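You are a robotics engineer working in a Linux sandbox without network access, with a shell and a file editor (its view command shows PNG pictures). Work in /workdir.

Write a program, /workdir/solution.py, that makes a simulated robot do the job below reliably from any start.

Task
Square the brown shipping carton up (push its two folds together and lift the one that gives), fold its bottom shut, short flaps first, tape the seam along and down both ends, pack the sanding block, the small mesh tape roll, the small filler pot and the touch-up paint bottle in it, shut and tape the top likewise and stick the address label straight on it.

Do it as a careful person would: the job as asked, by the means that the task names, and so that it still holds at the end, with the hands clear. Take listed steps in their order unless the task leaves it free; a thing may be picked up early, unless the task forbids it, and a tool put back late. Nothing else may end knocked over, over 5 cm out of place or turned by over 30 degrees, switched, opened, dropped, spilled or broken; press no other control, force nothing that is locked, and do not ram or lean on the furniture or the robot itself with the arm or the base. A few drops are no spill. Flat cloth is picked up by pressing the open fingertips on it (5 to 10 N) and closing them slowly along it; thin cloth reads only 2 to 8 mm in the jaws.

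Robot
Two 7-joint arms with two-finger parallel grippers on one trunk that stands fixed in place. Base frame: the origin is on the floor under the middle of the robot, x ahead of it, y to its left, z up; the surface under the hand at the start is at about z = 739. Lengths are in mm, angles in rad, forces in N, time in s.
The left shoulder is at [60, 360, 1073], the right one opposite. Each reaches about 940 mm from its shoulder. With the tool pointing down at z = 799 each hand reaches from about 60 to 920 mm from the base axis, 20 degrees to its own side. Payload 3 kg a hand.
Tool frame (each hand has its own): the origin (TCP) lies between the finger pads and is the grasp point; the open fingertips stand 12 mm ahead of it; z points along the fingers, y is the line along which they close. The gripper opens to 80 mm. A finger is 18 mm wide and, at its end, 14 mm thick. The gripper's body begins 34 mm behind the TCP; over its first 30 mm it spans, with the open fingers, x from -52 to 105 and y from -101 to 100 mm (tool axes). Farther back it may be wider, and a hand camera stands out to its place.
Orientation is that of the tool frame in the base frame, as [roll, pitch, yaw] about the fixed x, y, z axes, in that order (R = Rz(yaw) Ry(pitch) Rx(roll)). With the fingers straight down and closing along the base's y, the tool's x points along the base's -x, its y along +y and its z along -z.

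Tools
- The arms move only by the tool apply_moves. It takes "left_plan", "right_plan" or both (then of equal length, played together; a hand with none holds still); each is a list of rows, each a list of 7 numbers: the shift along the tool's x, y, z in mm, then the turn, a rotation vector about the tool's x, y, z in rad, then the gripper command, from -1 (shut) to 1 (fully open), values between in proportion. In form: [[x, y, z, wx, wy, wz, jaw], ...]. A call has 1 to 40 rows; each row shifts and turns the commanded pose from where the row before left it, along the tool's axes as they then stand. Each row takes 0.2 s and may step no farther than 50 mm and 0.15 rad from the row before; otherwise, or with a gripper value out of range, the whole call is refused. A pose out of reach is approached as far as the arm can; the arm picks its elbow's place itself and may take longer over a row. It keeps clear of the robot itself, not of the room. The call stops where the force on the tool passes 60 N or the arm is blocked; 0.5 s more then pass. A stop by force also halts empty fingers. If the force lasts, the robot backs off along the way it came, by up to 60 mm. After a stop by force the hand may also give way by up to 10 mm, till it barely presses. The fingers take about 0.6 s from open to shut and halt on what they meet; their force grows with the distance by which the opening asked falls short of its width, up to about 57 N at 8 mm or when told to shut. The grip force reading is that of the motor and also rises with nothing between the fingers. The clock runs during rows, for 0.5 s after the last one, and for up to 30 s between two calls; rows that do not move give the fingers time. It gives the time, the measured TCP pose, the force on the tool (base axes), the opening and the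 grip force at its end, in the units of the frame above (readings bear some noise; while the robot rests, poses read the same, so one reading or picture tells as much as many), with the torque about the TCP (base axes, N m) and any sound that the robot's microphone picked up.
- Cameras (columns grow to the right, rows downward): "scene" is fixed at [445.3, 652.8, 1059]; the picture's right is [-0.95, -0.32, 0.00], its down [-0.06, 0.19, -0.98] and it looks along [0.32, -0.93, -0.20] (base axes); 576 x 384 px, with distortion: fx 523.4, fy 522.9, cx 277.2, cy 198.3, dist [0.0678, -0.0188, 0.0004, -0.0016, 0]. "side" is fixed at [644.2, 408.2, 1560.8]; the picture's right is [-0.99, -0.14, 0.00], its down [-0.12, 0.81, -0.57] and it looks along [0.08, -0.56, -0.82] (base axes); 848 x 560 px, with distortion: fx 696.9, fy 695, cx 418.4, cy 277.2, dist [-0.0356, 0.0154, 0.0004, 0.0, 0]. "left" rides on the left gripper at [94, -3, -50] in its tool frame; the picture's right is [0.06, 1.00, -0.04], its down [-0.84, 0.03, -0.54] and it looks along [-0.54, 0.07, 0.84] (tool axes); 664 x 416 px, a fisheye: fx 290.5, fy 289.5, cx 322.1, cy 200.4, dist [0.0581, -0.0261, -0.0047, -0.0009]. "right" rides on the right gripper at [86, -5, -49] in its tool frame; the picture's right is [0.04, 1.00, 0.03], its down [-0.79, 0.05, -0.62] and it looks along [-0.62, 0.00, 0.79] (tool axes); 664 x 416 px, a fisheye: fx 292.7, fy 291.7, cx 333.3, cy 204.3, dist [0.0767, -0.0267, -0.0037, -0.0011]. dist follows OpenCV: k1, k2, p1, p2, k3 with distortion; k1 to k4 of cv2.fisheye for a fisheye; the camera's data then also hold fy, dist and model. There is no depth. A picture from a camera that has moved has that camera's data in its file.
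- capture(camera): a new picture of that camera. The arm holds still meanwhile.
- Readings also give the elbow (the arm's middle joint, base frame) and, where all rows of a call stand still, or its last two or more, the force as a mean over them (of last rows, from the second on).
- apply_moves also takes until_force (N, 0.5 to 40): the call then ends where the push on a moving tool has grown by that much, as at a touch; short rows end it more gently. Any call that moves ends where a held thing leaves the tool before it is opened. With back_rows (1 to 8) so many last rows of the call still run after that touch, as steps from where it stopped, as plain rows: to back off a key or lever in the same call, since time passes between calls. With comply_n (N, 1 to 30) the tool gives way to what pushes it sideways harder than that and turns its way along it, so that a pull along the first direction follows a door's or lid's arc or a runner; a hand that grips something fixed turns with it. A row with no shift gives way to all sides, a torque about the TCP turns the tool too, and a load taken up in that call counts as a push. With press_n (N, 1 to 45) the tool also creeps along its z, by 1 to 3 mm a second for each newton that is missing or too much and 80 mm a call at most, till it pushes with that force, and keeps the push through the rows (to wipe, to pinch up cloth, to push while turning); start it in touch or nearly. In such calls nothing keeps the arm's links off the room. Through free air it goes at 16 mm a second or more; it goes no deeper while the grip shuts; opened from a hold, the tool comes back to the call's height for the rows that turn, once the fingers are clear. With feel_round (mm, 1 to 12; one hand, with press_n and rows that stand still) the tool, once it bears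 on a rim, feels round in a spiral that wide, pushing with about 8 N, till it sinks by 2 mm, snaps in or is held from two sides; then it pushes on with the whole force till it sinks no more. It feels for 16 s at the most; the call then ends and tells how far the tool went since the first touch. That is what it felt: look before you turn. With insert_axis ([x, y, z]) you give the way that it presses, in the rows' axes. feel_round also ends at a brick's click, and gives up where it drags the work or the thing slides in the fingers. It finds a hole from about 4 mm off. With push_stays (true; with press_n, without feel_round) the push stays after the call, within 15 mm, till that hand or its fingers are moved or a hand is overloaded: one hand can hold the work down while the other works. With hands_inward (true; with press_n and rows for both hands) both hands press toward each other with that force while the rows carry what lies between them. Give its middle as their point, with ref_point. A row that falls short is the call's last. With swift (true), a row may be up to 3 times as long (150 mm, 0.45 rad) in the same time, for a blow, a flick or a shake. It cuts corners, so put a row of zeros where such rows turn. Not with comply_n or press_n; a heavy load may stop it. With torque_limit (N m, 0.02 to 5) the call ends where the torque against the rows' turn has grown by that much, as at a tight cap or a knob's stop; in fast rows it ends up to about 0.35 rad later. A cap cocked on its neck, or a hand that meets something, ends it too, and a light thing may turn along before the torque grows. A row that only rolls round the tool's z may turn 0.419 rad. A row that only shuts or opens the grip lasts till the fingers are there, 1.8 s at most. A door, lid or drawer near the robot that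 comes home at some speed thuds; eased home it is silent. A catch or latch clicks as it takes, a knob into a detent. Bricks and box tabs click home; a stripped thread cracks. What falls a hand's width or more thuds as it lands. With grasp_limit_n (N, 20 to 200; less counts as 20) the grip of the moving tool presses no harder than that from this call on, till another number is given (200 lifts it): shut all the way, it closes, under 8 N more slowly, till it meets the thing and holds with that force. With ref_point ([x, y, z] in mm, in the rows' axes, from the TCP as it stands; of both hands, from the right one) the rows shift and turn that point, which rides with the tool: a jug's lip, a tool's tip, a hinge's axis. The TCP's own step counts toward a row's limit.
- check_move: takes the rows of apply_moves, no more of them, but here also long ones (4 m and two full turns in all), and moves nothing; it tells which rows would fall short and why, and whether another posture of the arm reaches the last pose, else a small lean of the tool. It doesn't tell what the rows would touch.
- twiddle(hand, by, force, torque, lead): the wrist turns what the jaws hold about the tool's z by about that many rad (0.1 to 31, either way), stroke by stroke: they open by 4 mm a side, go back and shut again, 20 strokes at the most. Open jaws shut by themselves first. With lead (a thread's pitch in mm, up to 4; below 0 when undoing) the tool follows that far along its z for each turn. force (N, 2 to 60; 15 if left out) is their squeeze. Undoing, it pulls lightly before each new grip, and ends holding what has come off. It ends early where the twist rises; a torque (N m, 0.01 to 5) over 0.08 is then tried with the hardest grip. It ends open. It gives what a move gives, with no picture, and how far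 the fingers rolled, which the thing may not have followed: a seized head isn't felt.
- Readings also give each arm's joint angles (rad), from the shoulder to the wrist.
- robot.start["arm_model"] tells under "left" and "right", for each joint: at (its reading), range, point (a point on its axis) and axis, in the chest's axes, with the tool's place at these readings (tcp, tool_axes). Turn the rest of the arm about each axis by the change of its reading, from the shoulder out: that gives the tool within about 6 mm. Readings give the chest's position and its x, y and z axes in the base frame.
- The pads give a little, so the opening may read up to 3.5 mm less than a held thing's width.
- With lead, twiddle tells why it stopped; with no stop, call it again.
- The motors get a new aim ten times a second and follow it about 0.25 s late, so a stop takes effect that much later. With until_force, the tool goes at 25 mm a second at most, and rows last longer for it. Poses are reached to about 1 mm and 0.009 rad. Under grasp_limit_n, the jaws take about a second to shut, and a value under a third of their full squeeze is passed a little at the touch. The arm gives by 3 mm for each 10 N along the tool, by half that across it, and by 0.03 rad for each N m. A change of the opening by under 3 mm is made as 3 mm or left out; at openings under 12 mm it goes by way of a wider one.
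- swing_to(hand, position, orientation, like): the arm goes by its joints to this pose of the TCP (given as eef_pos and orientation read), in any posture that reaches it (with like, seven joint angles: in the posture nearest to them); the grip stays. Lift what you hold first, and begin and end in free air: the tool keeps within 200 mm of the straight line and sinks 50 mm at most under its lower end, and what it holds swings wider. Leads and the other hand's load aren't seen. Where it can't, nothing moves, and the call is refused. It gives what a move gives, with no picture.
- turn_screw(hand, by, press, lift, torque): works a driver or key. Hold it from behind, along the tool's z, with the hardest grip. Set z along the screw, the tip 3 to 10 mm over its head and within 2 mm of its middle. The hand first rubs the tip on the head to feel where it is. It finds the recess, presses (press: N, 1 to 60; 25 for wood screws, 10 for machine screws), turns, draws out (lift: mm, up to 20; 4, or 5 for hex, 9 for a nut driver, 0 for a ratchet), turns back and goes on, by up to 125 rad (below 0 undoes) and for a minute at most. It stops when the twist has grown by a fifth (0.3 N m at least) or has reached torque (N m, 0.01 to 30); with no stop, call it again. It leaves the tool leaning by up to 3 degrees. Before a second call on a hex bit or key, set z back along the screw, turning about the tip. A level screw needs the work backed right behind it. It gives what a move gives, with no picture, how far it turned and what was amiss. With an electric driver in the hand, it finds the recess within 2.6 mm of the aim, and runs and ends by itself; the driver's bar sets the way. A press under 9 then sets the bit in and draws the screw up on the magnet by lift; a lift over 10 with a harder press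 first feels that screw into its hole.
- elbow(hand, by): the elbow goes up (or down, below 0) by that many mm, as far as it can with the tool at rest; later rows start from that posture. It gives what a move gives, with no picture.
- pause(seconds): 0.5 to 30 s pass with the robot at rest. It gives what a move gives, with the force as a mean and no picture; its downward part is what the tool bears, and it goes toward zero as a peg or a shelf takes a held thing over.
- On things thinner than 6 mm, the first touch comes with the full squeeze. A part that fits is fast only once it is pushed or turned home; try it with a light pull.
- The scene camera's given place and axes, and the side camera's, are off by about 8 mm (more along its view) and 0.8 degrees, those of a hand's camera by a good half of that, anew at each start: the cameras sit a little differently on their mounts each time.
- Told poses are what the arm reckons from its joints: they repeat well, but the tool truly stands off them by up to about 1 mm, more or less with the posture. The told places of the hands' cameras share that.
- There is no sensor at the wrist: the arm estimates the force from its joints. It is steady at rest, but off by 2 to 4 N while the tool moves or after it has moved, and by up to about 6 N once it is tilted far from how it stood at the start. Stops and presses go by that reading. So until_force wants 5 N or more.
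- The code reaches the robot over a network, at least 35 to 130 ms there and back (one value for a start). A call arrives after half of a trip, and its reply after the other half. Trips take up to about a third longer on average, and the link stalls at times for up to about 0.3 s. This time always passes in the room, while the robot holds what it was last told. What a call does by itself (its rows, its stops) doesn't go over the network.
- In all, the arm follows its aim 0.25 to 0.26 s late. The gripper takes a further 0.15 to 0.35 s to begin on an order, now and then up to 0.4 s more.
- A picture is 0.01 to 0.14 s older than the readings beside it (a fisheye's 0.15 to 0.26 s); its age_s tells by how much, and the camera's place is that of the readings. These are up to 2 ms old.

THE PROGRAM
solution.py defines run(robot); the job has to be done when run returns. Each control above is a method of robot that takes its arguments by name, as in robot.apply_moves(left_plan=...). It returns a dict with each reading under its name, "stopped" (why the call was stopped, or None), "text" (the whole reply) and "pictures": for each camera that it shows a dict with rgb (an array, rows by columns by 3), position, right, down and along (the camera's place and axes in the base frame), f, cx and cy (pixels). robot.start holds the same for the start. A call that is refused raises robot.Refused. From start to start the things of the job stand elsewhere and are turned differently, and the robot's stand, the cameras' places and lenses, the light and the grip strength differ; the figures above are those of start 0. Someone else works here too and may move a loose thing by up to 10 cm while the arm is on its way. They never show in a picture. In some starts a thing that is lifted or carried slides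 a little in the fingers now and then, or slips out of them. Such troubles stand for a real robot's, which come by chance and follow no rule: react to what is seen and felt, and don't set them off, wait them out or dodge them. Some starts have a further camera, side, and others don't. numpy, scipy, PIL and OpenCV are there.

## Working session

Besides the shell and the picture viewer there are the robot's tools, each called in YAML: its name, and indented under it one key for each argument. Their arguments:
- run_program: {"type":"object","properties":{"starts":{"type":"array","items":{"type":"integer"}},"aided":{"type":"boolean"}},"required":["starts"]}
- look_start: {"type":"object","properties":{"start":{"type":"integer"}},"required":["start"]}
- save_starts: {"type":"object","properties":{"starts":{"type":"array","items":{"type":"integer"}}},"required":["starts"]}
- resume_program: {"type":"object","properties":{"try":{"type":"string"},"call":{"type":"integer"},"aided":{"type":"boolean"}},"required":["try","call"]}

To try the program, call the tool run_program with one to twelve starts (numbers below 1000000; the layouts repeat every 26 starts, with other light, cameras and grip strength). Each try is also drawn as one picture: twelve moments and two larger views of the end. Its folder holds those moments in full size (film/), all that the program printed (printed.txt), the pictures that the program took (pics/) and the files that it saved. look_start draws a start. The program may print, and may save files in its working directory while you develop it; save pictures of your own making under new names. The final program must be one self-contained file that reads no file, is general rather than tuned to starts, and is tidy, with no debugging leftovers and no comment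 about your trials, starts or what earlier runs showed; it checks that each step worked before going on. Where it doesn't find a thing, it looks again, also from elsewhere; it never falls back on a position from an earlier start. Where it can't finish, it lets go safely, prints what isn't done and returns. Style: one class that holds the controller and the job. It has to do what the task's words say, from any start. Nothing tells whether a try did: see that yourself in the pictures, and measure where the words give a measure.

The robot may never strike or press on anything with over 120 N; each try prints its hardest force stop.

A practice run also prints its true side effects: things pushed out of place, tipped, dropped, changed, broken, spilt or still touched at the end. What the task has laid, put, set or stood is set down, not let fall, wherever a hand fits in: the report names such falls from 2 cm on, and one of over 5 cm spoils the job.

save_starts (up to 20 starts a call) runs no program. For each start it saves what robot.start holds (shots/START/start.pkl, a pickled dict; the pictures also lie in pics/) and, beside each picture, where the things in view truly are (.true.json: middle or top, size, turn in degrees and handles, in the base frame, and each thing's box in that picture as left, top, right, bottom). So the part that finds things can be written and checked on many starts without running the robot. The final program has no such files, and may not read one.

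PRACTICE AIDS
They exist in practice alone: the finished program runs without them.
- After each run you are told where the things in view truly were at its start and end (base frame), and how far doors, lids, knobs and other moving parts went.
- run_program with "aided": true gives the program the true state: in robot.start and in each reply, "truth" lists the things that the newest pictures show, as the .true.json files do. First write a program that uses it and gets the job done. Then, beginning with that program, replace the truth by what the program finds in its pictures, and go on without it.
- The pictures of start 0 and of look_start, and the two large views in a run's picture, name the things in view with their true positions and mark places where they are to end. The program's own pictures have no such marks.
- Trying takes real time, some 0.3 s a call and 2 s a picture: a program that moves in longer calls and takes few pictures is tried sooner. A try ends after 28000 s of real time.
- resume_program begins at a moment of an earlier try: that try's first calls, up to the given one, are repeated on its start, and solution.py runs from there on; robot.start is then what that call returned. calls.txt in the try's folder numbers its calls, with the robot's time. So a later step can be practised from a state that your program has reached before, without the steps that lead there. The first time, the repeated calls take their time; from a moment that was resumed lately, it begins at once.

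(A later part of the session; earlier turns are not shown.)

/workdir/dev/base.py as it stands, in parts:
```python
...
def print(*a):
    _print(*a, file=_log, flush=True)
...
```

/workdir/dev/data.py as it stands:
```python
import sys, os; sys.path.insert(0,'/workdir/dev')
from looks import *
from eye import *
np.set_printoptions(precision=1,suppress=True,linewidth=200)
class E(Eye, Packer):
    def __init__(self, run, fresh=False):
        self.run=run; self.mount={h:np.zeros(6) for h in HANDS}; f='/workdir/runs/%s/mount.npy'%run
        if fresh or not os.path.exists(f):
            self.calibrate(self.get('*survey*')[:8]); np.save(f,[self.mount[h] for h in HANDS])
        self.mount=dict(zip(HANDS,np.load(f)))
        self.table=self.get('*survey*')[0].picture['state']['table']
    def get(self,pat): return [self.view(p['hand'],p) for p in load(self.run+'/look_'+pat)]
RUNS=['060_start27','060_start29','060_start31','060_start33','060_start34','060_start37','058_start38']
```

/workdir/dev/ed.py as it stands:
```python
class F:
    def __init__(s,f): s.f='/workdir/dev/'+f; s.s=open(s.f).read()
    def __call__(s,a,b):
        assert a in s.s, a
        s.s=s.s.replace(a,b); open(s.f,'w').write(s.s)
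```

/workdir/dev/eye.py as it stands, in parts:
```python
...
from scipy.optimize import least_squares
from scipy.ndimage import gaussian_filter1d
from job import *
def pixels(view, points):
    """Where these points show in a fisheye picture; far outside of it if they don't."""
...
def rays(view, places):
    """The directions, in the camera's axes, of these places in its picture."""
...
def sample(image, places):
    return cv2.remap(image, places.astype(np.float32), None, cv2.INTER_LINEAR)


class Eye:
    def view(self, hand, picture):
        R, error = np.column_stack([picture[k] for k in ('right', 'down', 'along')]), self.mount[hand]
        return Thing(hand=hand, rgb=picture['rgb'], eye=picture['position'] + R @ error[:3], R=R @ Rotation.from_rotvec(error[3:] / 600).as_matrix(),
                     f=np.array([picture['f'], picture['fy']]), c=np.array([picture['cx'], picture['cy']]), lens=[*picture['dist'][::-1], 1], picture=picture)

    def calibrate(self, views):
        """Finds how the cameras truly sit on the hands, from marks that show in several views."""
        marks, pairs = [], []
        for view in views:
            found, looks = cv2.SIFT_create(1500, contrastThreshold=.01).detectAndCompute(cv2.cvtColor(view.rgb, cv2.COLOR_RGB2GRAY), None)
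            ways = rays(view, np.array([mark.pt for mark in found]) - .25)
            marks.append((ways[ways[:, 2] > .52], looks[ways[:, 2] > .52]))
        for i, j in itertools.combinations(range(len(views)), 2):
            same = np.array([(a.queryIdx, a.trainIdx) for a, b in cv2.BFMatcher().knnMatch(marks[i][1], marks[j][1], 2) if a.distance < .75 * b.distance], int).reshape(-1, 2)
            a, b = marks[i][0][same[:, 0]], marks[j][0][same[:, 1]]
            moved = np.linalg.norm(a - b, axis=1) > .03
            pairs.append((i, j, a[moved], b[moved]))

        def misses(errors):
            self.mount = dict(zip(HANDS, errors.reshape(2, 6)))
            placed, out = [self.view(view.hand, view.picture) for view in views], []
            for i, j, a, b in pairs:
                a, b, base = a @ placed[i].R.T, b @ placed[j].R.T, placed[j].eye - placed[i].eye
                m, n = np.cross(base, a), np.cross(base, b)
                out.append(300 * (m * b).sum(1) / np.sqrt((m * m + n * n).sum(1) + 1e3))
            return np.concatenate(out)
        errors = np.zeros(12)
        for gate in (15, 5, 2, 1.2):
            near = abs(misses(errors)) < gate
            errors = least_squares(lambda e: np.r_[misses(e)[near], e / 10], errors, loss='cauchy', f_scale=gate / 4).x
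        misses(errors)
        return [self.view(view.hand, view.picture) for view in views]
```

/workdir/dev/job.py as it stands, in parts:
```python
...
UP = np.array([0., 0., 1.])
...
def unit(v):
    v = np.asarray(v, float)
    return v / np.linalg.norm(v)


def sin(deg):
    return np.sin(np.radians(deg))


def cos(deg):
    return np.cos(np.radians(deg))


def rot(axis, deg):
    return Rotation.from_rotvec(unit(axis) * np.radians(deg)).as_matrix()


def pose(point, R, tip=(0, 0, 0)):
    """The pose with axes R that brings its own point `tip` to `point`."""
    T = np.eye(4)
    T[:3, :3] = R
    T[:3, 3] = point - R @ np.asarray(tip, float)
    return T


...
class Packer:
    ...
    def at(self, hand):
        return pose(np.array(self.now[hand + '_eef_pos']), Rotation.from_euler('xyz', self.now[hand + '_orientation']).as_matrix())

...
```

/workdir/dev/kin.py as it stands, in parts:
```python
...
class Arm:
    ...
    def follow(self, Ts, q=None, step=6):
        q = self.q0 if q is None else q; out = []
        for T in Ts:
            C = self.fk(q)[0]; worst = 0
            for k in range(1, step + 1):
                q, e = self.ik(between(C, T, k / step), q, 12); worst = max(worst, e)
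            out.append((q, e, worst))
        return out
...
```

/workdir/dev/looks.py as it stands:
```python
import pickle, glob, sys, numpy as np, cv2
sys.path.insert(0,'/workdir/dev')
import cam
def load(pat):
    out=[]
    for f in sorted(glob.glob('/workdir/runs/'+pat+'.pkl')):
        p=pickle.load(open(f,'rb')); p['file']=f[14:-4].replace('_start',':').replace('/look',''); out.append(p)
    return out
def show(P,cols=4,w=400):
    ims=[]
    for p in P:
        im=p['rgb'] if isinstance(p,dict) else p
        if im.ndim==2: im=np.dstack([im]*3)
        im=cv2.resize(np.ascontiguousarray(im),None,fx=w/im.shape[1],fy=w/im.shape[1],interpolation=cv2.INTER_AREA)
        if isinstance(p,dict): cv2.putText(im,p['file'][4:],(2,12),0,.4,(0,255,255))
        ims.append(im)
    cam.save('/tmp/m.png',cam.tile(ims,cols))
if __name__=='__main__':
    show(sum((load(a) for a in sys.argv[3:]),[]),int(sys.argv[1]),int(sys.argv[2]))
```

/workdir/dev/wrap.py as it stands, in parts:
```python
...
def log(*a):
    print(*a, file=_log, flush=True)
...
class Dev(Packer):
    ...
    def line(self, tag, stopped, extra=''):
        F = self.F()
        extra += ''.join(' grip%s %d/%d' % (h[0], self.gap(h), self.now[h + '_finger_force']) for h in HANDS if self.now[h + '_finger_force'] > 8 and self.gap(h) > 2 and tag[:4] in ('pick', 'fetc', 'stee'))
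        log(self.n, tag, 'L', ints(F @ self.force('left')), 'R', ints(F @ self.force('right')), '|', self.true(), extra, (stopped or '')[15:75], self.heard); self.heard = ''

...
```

View /tmp/m.png

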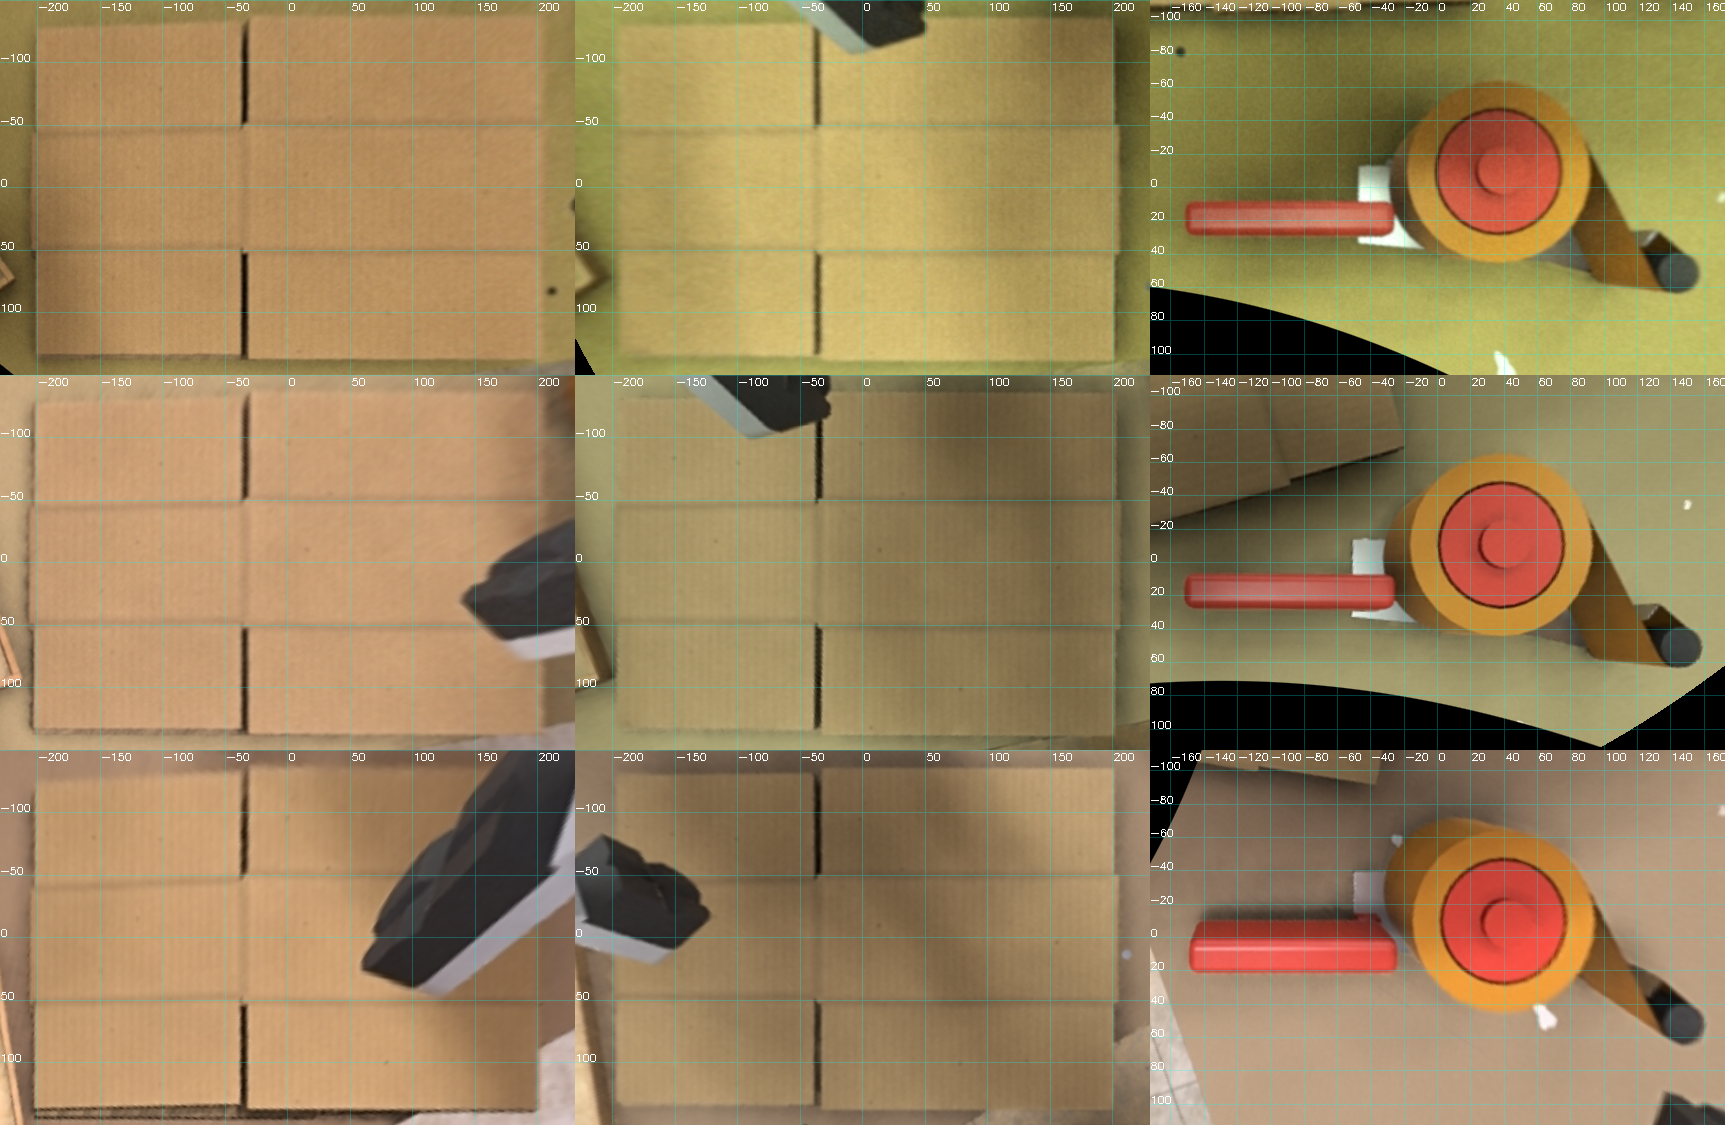

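```bash
cd /workdir/dev && python3 - <<'P'
from ed import F
rep=F('eye.py')
rep("""class Eye:
""",'''def outline(points):
    """A line through these points, as short strokes."""
    return np.stack([points[:-1], points[1:]], 1)


def box(middle, sides, eye, count=6):
    """The edges of a box with these three half sides; those hidden from the eye are NaN."""
    seen, edges = np.linalg.solve(np.transpose(sides), eye - middle), []
    for i, s, t in itertools.product(range(3), (-1, 1), (-1, 1)):
        centre = middle + s * sides[i - 1] + t * sides[i - 2] + (0 if max(s * seen[i - 1], t * seen[i - 2]) > 1 else np.nan)
        edges.append(outline(np.linspace(centre - sides[i], centre + sides[i], count + 1)))
    return np.concatenate(edges)


def ring(middle, a, b, first=0, last=360, count=20):
    angles = np.linspace(first, last, count + 1)[:, None]
    return outline(middle + cos(angles) * a + sin(angles) * b)


def drum(middle, half, radius, eye):
    """The silhouette of a cylinder whose axis reaches `half` to either side of its middle."""
    half = half * np.sign((eye - middle) @ half)
    side = radius * unit(np.cross(half, eye - middle))
    front = np.cross(side, unit(half))
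    limit = np.degrees(np.arccos(min(radius ** 2 / ((eye - middle) @ front), 1)))
    flanks = [outline(middle + cos(limit) * front + s * sin(limit) * side + np.linspace(-half, half, 6)) for s in (-1, 1)]
    return np.concatenate([ring(middle + half, front, side, limit, 360 - limit, 12), ring(middle - half, front, side, -limit, limit, 8), *flanks])


def likeness(tone, tint):
    """From 0 to 1, how near these colours are to a thing's: log red and blue over green, and their spreads."""
    return np.exp(-.5 * (((tone[..., 1:] / 2 - tint[:2]) / tint[2:]) ** 2).sum(-1))


def edge_profiles(view, strokes, reach):
    """How clear an edge the view shows along each stroke, moved sideways by -reach to reach pixels."""
    way = strokes[:, 1] - strokes[:, 0]
    normal = way[:, ::-1] * [1, -1] / np.linalg.norm(way, axis=1, keepdims=True)
    places = np.linspace(strokes[:, 0], strokes[:, 1], 8, axis=1)[:, :, None] + np.arange(-reach, reach + 1)[:, None] * normal[:, None, None]
    tone, clear = (sample(image, places.reshape(len(way), -1, 2)).reshape(*places.shape[:3], -1) for image in (view.tone, view.clear))
    step = np.linalg.norm(np.gradient(tone.mean(1), axis=1), axis=2)
    around = gaussian_filter1d(step, 5, axis=1)
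    return (step - around) / (around + .012) * clear.min((1, 3)), normal


def fit(views, model, guess, spread):
    """The numbers, within their spread of the guess, for which the model's edges show best; and how clearly they do."""
    best, spread, random = np.array(guess, float), np.array(spread, float), np.random.default_rng(0)
    for share in (1, .3, .1, .03):
        trials = random.uniform(-share, share, (int(3000 + 27000 * share), len(best))).astype(np.float32)
        trials[0] = 0
        scores, count = -(((best - guess) / spread + trials) ** 2).sum(1), 0
        for view in views:
            strokes = np.array([pixels(view, model(best + d, view.eye)) for d in [0 * spread, *np.diag(spread / 100)]])
            usable = np.isfinite(strokes).all((0, 2, 3)) & (np.linalg.norm(strokes[0, :, 0] - strokes[0, :, 1], axis=1) > 2.5)
            usable &= sample(view.clear, np.nan_to_num(strokes[0])).all(1)
            if usable.any():
                strokes = strokes[:, usable]
                moves = 100 * (strokes[1:] - strokes[0]).mean(2)
                reach = int(min(share * np.linalg.norm(moves, axis=2).sum(0).max(), 250)) + 12
                profiles, normal = edge_profiles(view, strokes[0], reach)
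                for profile, move in zip(gaussian_filter1d(profiles, reach / 40, axis=1), (moves * normal).sum(2).T):
                    scores += np.interp(trials @ move, np.arange(-reach, reach + 1), profile)
                count += usable.sum()
        best += trials[scores.argmax()] * spread
    return best, scores.max() / (count + 8)


def sweep(views, height, model, yaws, tint=None, patch=(0, 20), step=3):
    """Searches the whole bench, at this height, for the model's outline from above with a round patch of this tint in it."""
    xs, ys = np.arange(420, 1050, step), np.arange(-860, 640, step)
    plane = np.stack(np.meshgrid(xs, ys, [height]), -1)[:, :, 0]
    edges, alike, weights = 0, 0, .5
    for view in views:
        places = pixels(view, plane)
        tone = sample(view.tone, places)
        weight = cv2.erode(sample(view.clear, places), None) * np.minimum(350 / np.linalg.norm(plane - view.eye, axis=2), 1) ** 3
        down, along = np.gradient(tone, axis=(0, 1))
        slope = ((along + 1j * down) ** 2).sum(2)
        edges, weights = edges + weight * slope / (abs(slope) + .002), weights + weight
        alike = alike + weight * (likeness(tone, tint) if tint else 1)
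    radius = step * np.hypot(*np.mgrid[-15:16, -15:16])
    patch = ((radius >= patch[0]) & (radius <= patch[1])).astype(float)
    alike, edges = cv2.filter2D(alike / weights, -1, patch / patch.sum()), gaussian_filter(edges / weights, .8)
    best = -1, None
    for yaw in yaws:
        strokes = model((0, 0, yaw), np.array([1, 1, 1e6])) @ [1, 1j, 0] / step
        strokes = strokes[abs(strokes[:, 1] - strokes[:, 0]) > .5]
        way, dots = strokes[:, 1] - strokes[:, 0], np.linspace(*strokes.T, 30).round()
        rows, columns = int(abs(dots.imag).max()), int(abs(dots.real).max())
        stencil = np.zeros((2 * rows + 1, 2 * columns + 1), complex)
        np.add.at(stencil, (rows - dots.imag.astype(int), columns - dots.real.astype(int)), -way.conj() ** 2 / abs(way))
        score = fftconvolve(edges, stencil / abs(stencil).sum(), 'same').real * alike
        row, column = np.unravel_index(score.argmax(), score.shape)
        best = max(best, (score.max(), [xs[column], ys[row], yaw]))
    return best[::-1]


TINTS = {'roll': (.07, -.6, .12, .22), 'bottle': (-.42, .5, .3, .25), 'pot': (1, -.02, .3, .22), 'block': (.51, -.19, .14, .16), 'gun': (.85, -.1, .35, .22), 'label': (0, 0, .12, .15)}


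class Eye:
    def blank_edges(self, numbers, eye):
        x, y, yaw, rise = (*numbers, 0)[:4]
        top = [(-34, 136, 12), (202, 136, 13), (202, -136, 13), (-34, -136, 12)], [(-36, 132, 12), (-202, 132, 7), (-202, -132, 7), (-36, -132, 12)]
        lines = [leg for part in top for leg in zip(part, part[1:])] + [((u, 52 * s, 12), (u, 132 * s, 12)) for u in (-36.5, -32) for s in (-1, 1)]
        return np.concatenate([outline(np.linspace(a, b, 9)) for a, b in lines]) @ rot(UP, 90 - yaw) + [x, y, self.table + rise]

    def gun_edges(self, T, eye):
        """T has its origin on the roll's axis, x toward the nose and z from the plate to the hub."""
        x, y, z, middle = T[:3].T
        hub = ring(middle + 25 * z, 37.5 * x, 37.5 * y) + (0 if (eye - middle) @ z > 25 else np.nan)
        return np.concatenate([box(middle - 126 * x - 28 * y, [62 * x, 10 * y, 14 * z], eye), drum(middle, 25 * z, 54.5, eye), hub,
                               drum(middle + 109 * x - 62 * y, 26 * z, 12.5, eye)])

    def lying_gun(self, numbers, eye):
        return self.gun_edges(pose(np.array([*numbers[:2], self.table + 29]), rot(UP, numbers[2])), eye)

    def label_edges(self, numbers, eye, height=75):
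        x, y, yaw, rise = (*numbers, 0)[:4]
        return box(np.array([x, y, self.table + height + rise]), (rot(UP, yaw) * [57, 38, .05]).T, eye)

''')
rep("from scipy.ndimage import gaussian_filter1d","from scipy.ndimage import gaussian_filter, gaussian_filter1d\nfrom scipy.signal import fftconvolve")
rep("""        return Thing(hand=hand, rgb=picture['rgb'], eye=picture['position'] + R @ error[:3], R=R @ Rotation.from_rotvec(error[3:] / 600).as_matrix(),
                     f=np.array([picture['f'], picture['fy']]), c=np.array([picture['cx'], picture['cy']]), lens=[*picture['dist'][::-1], 1], picture=picture)
""","""        view.eye, view.R = picture['position'] + R @ error[:3], R @ Rotation.from_rotvec(error[3:] / 600).as_matrix()

    def view(self, hand, picture, tool, gap):
        \"\"\"A picture made ready for measuring; `clear` is where neither the fingers nor the lens's rim are in the way.\"\"\"
        view = Thing(hand=hand, picture=picture, f=np.array([picture['f'], picture['fy']]), c=np.array([picture['cx'], picture['cy']]), lens=[*picture['dist'][::-1], 1])
        self.set_camera(view)
        red, green, blue = cv2.split(np.log(cv2.GaussianBlur(picture['rgb'].astype(np.float32), None, .7) + 8))
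        view.tone = cv2.merge([(red + green + blue) / 3, 2 * (red - green), 2 * (blue - green)])
        clear = (rays(view, np.stack(np.indices(red.shape)[::-1], -1))[..., 2] > .55).astype(np.uint8)
        for s in (-1, 1):
            finger = np.array([(x, s * (gap / 2 + y), z, 1) for x in (-11, 11) for y, z in ((0, 13), (15, 13), (24, -12), (27, -22), (0, -22), (0, -30))])
            corners = pixels(view, finger @ tool[:3].T).astype(np.int32)
            cv2.fillConvexPoly(clear, cv2.convexHull(corners[abs(corners).max(1) < 900]), 0)
        view.clear = cv2.erode(clear, np.ones((7, 7)), borderValue=0)
        return view
""")
rep("""    def view(self, hand, picture):
        R, error = np.column_stack([picture[k] for k in ('right', 'down', 'along')]), self.mount[hand]
""","""    def set_camera(self, view):
        picture, error = view.picture, self.mount[view.hand]
        R = np.column_stack([picture[k] for k in ('right', 'down', 'along')])
""")
rep("cv2.cvtColor(view.rgb,","cv2.cvtColor(view.picture['rgb'],")
rep("""            placed, out = [self.view(view.hand, view.picture) for view in views], []
""","""            out = []
            for view in views:
                self.set_camera(view)
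""")
rep("a @ placed[i].R.T, b @ placed[j].R.T, placed[j].eye - placed[i].eye","a @ views[i].R.T, b @ views[j].R.T, views[j].eye - views[i].eye")
rep("        return [self.view(view.hand, view.picture) for view in views]\n","")
F('data.py')("self.view(p['hand'],p)","self.view(p['hand'],p,p['tool'],p['gap'])")
P
cat >> data.py <<'P'
def draw(v,strokes,col=(0,255,255),im=None,z=1):
    if im is None: im=cv2.resize((v.picture['rgb']*(.6+.4*v.clear[...,None])).astype(np.uint8),None,fx=z,fy=z,interpolation=cv2.INTER_CUBIC)
    for a,b in pixels(v,strokes):
        if np.isfinite([a,b]).all() and abs(a-b).max()<200: cv2.line(im,tuple((((a+.5)*z-.5)*16).astype(int).tolist()),tuple(((((a+b)/2+.5)*z-.5)*16).astype(int).tolist()),col,1,cv2.LINE_AA,4)
    return im
def wrap(a,m=360): return (a+m/2)%m-m/2
P
cat > c5.py <<'P'
from data import *
import time
for r in RUNS:
    e=E(r); V=e.get('*survey*'); T=V[-1].picture['T']; print(r); t0=time.time()
    t=T['C']; tr=np.r_[(t['centre']+rot(UP,t['yaw'])@[85,0,0])[:2],t['yaw']+90]
    g,s=sweep(V,e.table+11,e.blank_edges,np.arange(-60,61,2)); b,q=fit(V,e.blank_edges,g+[0],[10,10,2,10])
    print('  blank',g-tr,'%.2f'%s,b-np.r_[tr,0],'%.2f'%q, '%.1fs'%(time.time()-t0),end=' | ')
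    b,q=fit(e.get('*square*'),e.blank_edges,b[:3],[50,50,5]); t=e.get('*square*')[0].picture['T']['C']; print(b-np.r_[(t['centre']+rot(UP,t['yaw'])@[85,0,0])[:2],t['yaw']+90],'%.2f'%q)
    t=T['red tape gun']; tr=np.r_[(t['centre']+rot(UP,t['yaw'])@[37,10,0])[:2],t['yaw']]
    g,s=sweep(V,e.table+50,e.lying_gun,np.arange(-180,180,4),TINTS['gun'],(0,33)); b,q=fit(V,e.lying_gun,g,[10,10,5])
    print('  gun',g-tr,'%.2f'%s,b-tr,'%.2f'%q,end=' | ')
    t=T['address label']; tr=np.r_[t['centre'][:2],t['yaw']+90]
    g,s=sweep(V,e.table+75,e.label_edges,np.arange(-60,61,4),TINTS['label'],(0,33)); b,q=fit(V,e.label_edges,g+[0],[10,10,5,5])
    print('label',g-tr,'%.2f'%s,b-np.r_[tr,0],'%.2f'%q, '%.1fs'%(time.time()-t0))
P
python3 c5.py
```

```text
060_start27
  blank [0.7 0.1 0. ] 0.46 [0.7 0.1 0.  0. ] 1.11 1.3s | [-0.5  0.5  0.1] 0.82
  gun [-0.6 -2.8 -1. ] 0.43 [ 0.2 -0.5 -0.2] 0.80 | label [-1. -1.  0.] 0.48 [-2.2  0.5 -0.   1.5] 2.00 3.3s
060_start29
  blank [-1.6 -1.3  0. ] 0.50 [-1.4  1.1 -0.   0.2] 1.19 1.2s | [ 7.4 28.2 -0.3] 0.31
  gun [1.7 0.3 1. ] 0.38 [-0.9  1.  -0.1] 0.68 | label [-2. -1. -1.] 0.25 [-2.   0.6 -1.4 -1.2] 1.38 3.2s
060_start31
  blank [-0.6 -0.3  0. ] 0.41 [-1.1  0.6 -0.4 -0.1] 1.21 1.1s | [-1.2 -0.3 -0.3] 0.61
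  gun [1.3 1.1 0. ] 0.53 [ 0.1  0.7 -0.4] 0.88 | label [-2.  1. -1.] 0.29 [-2.   0.5  1.7 -1.1] 1.60 3.3s
060_start33
  blank [-1.8  1.7  0. ] 0.50 [-1.3  1.2 -0.4  1.2] 1.22 1.1s | [ 0.   0.7 -0.8] 0.71
  gun [ 3.8  0.8 -5. ] 0.46 [ 1.4  1.3 -0.7] 0.76 | label [-4. -1. -1.] 0.18 [-4.6  1.   0.8  1.2] 1.07 3.2s
060_start34
  blank [-0.1  0.3 -1. ] 0.51 [-0.1  1.3 -0.4  0.9] 1.26 1.3s | [ 1.9 -1.1 -0.6] 0.86
  gun [ 1.  -2.5 -1. ] 0.40 [-0.2  0.3  0.2] 0.79 | label [1. 0. 0.] 0.37 [-2.3 -1.5  1.1 -0.6] 1.29 3.6s
060_start37
  blank [0.8 2.2 1. ] 0.49 [-0.3  2.2  0.2 -0.2] 1.23 1.1s | [18.2 23.8  0.1] 0.19
  gun [1.3 1.1 0. ] 0.45 [ 1.3  1.7 -0.2] 0.89 | label [0. 1. 2.] 0.53 [-2.5  1.7  0.7 -0.7] 1.62 3.0s
058_start38
  blank [-0.4  0.9  1. ] 0.42 [ 0.1  0.5 -0.1  2.8] 1.09 1.2s | [ 4.6 -2.2 -0. ] 0.63
  gun [ 6.1 -1.4 -4. ] 0.43 [ 2.  -0.2 -0.1] 0.91 | label [ 1. -4. -2.] 0.18 [-2.4 -1.4  0.3  2.1] 1.40 3.3s
```

```bash
cd /workdir && wc -l dev/*.py && ls
```

```text
  126 dev/base.py
   11 dev/body.py
   42 dev/c1.py
   14 dev/c2.py
   10 dev/c3.py
   31 dev/c4.py
   14 dev/c5.py
   56 dev/cam.py
   19 dev/data.py
  108 dev/dry.py
   30 dev/e1.py
   30 dev/e2.py
   38 dev/e3.py
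   40 dev/e4.py
   62 dev/e5.py
   40 dev/e6.py
   39 dev/e7.py
   32 dev/e8.py
    9 dev/e9.py
    5 dev/ed.py
   24 dev/extra.py
  200 dev/eye.py
   22 dev/h6.py
  550 dev/job.py
   16 dev/k1.py
   50 dev/kin.py
   19 dev/looks.py
  140 dev/wrap.py
 1777 total
dev
last.sh
mk.py
montage.py
pics
pics.sh
runs
shots
show.sh
solution.py
start0
tail.sh
```

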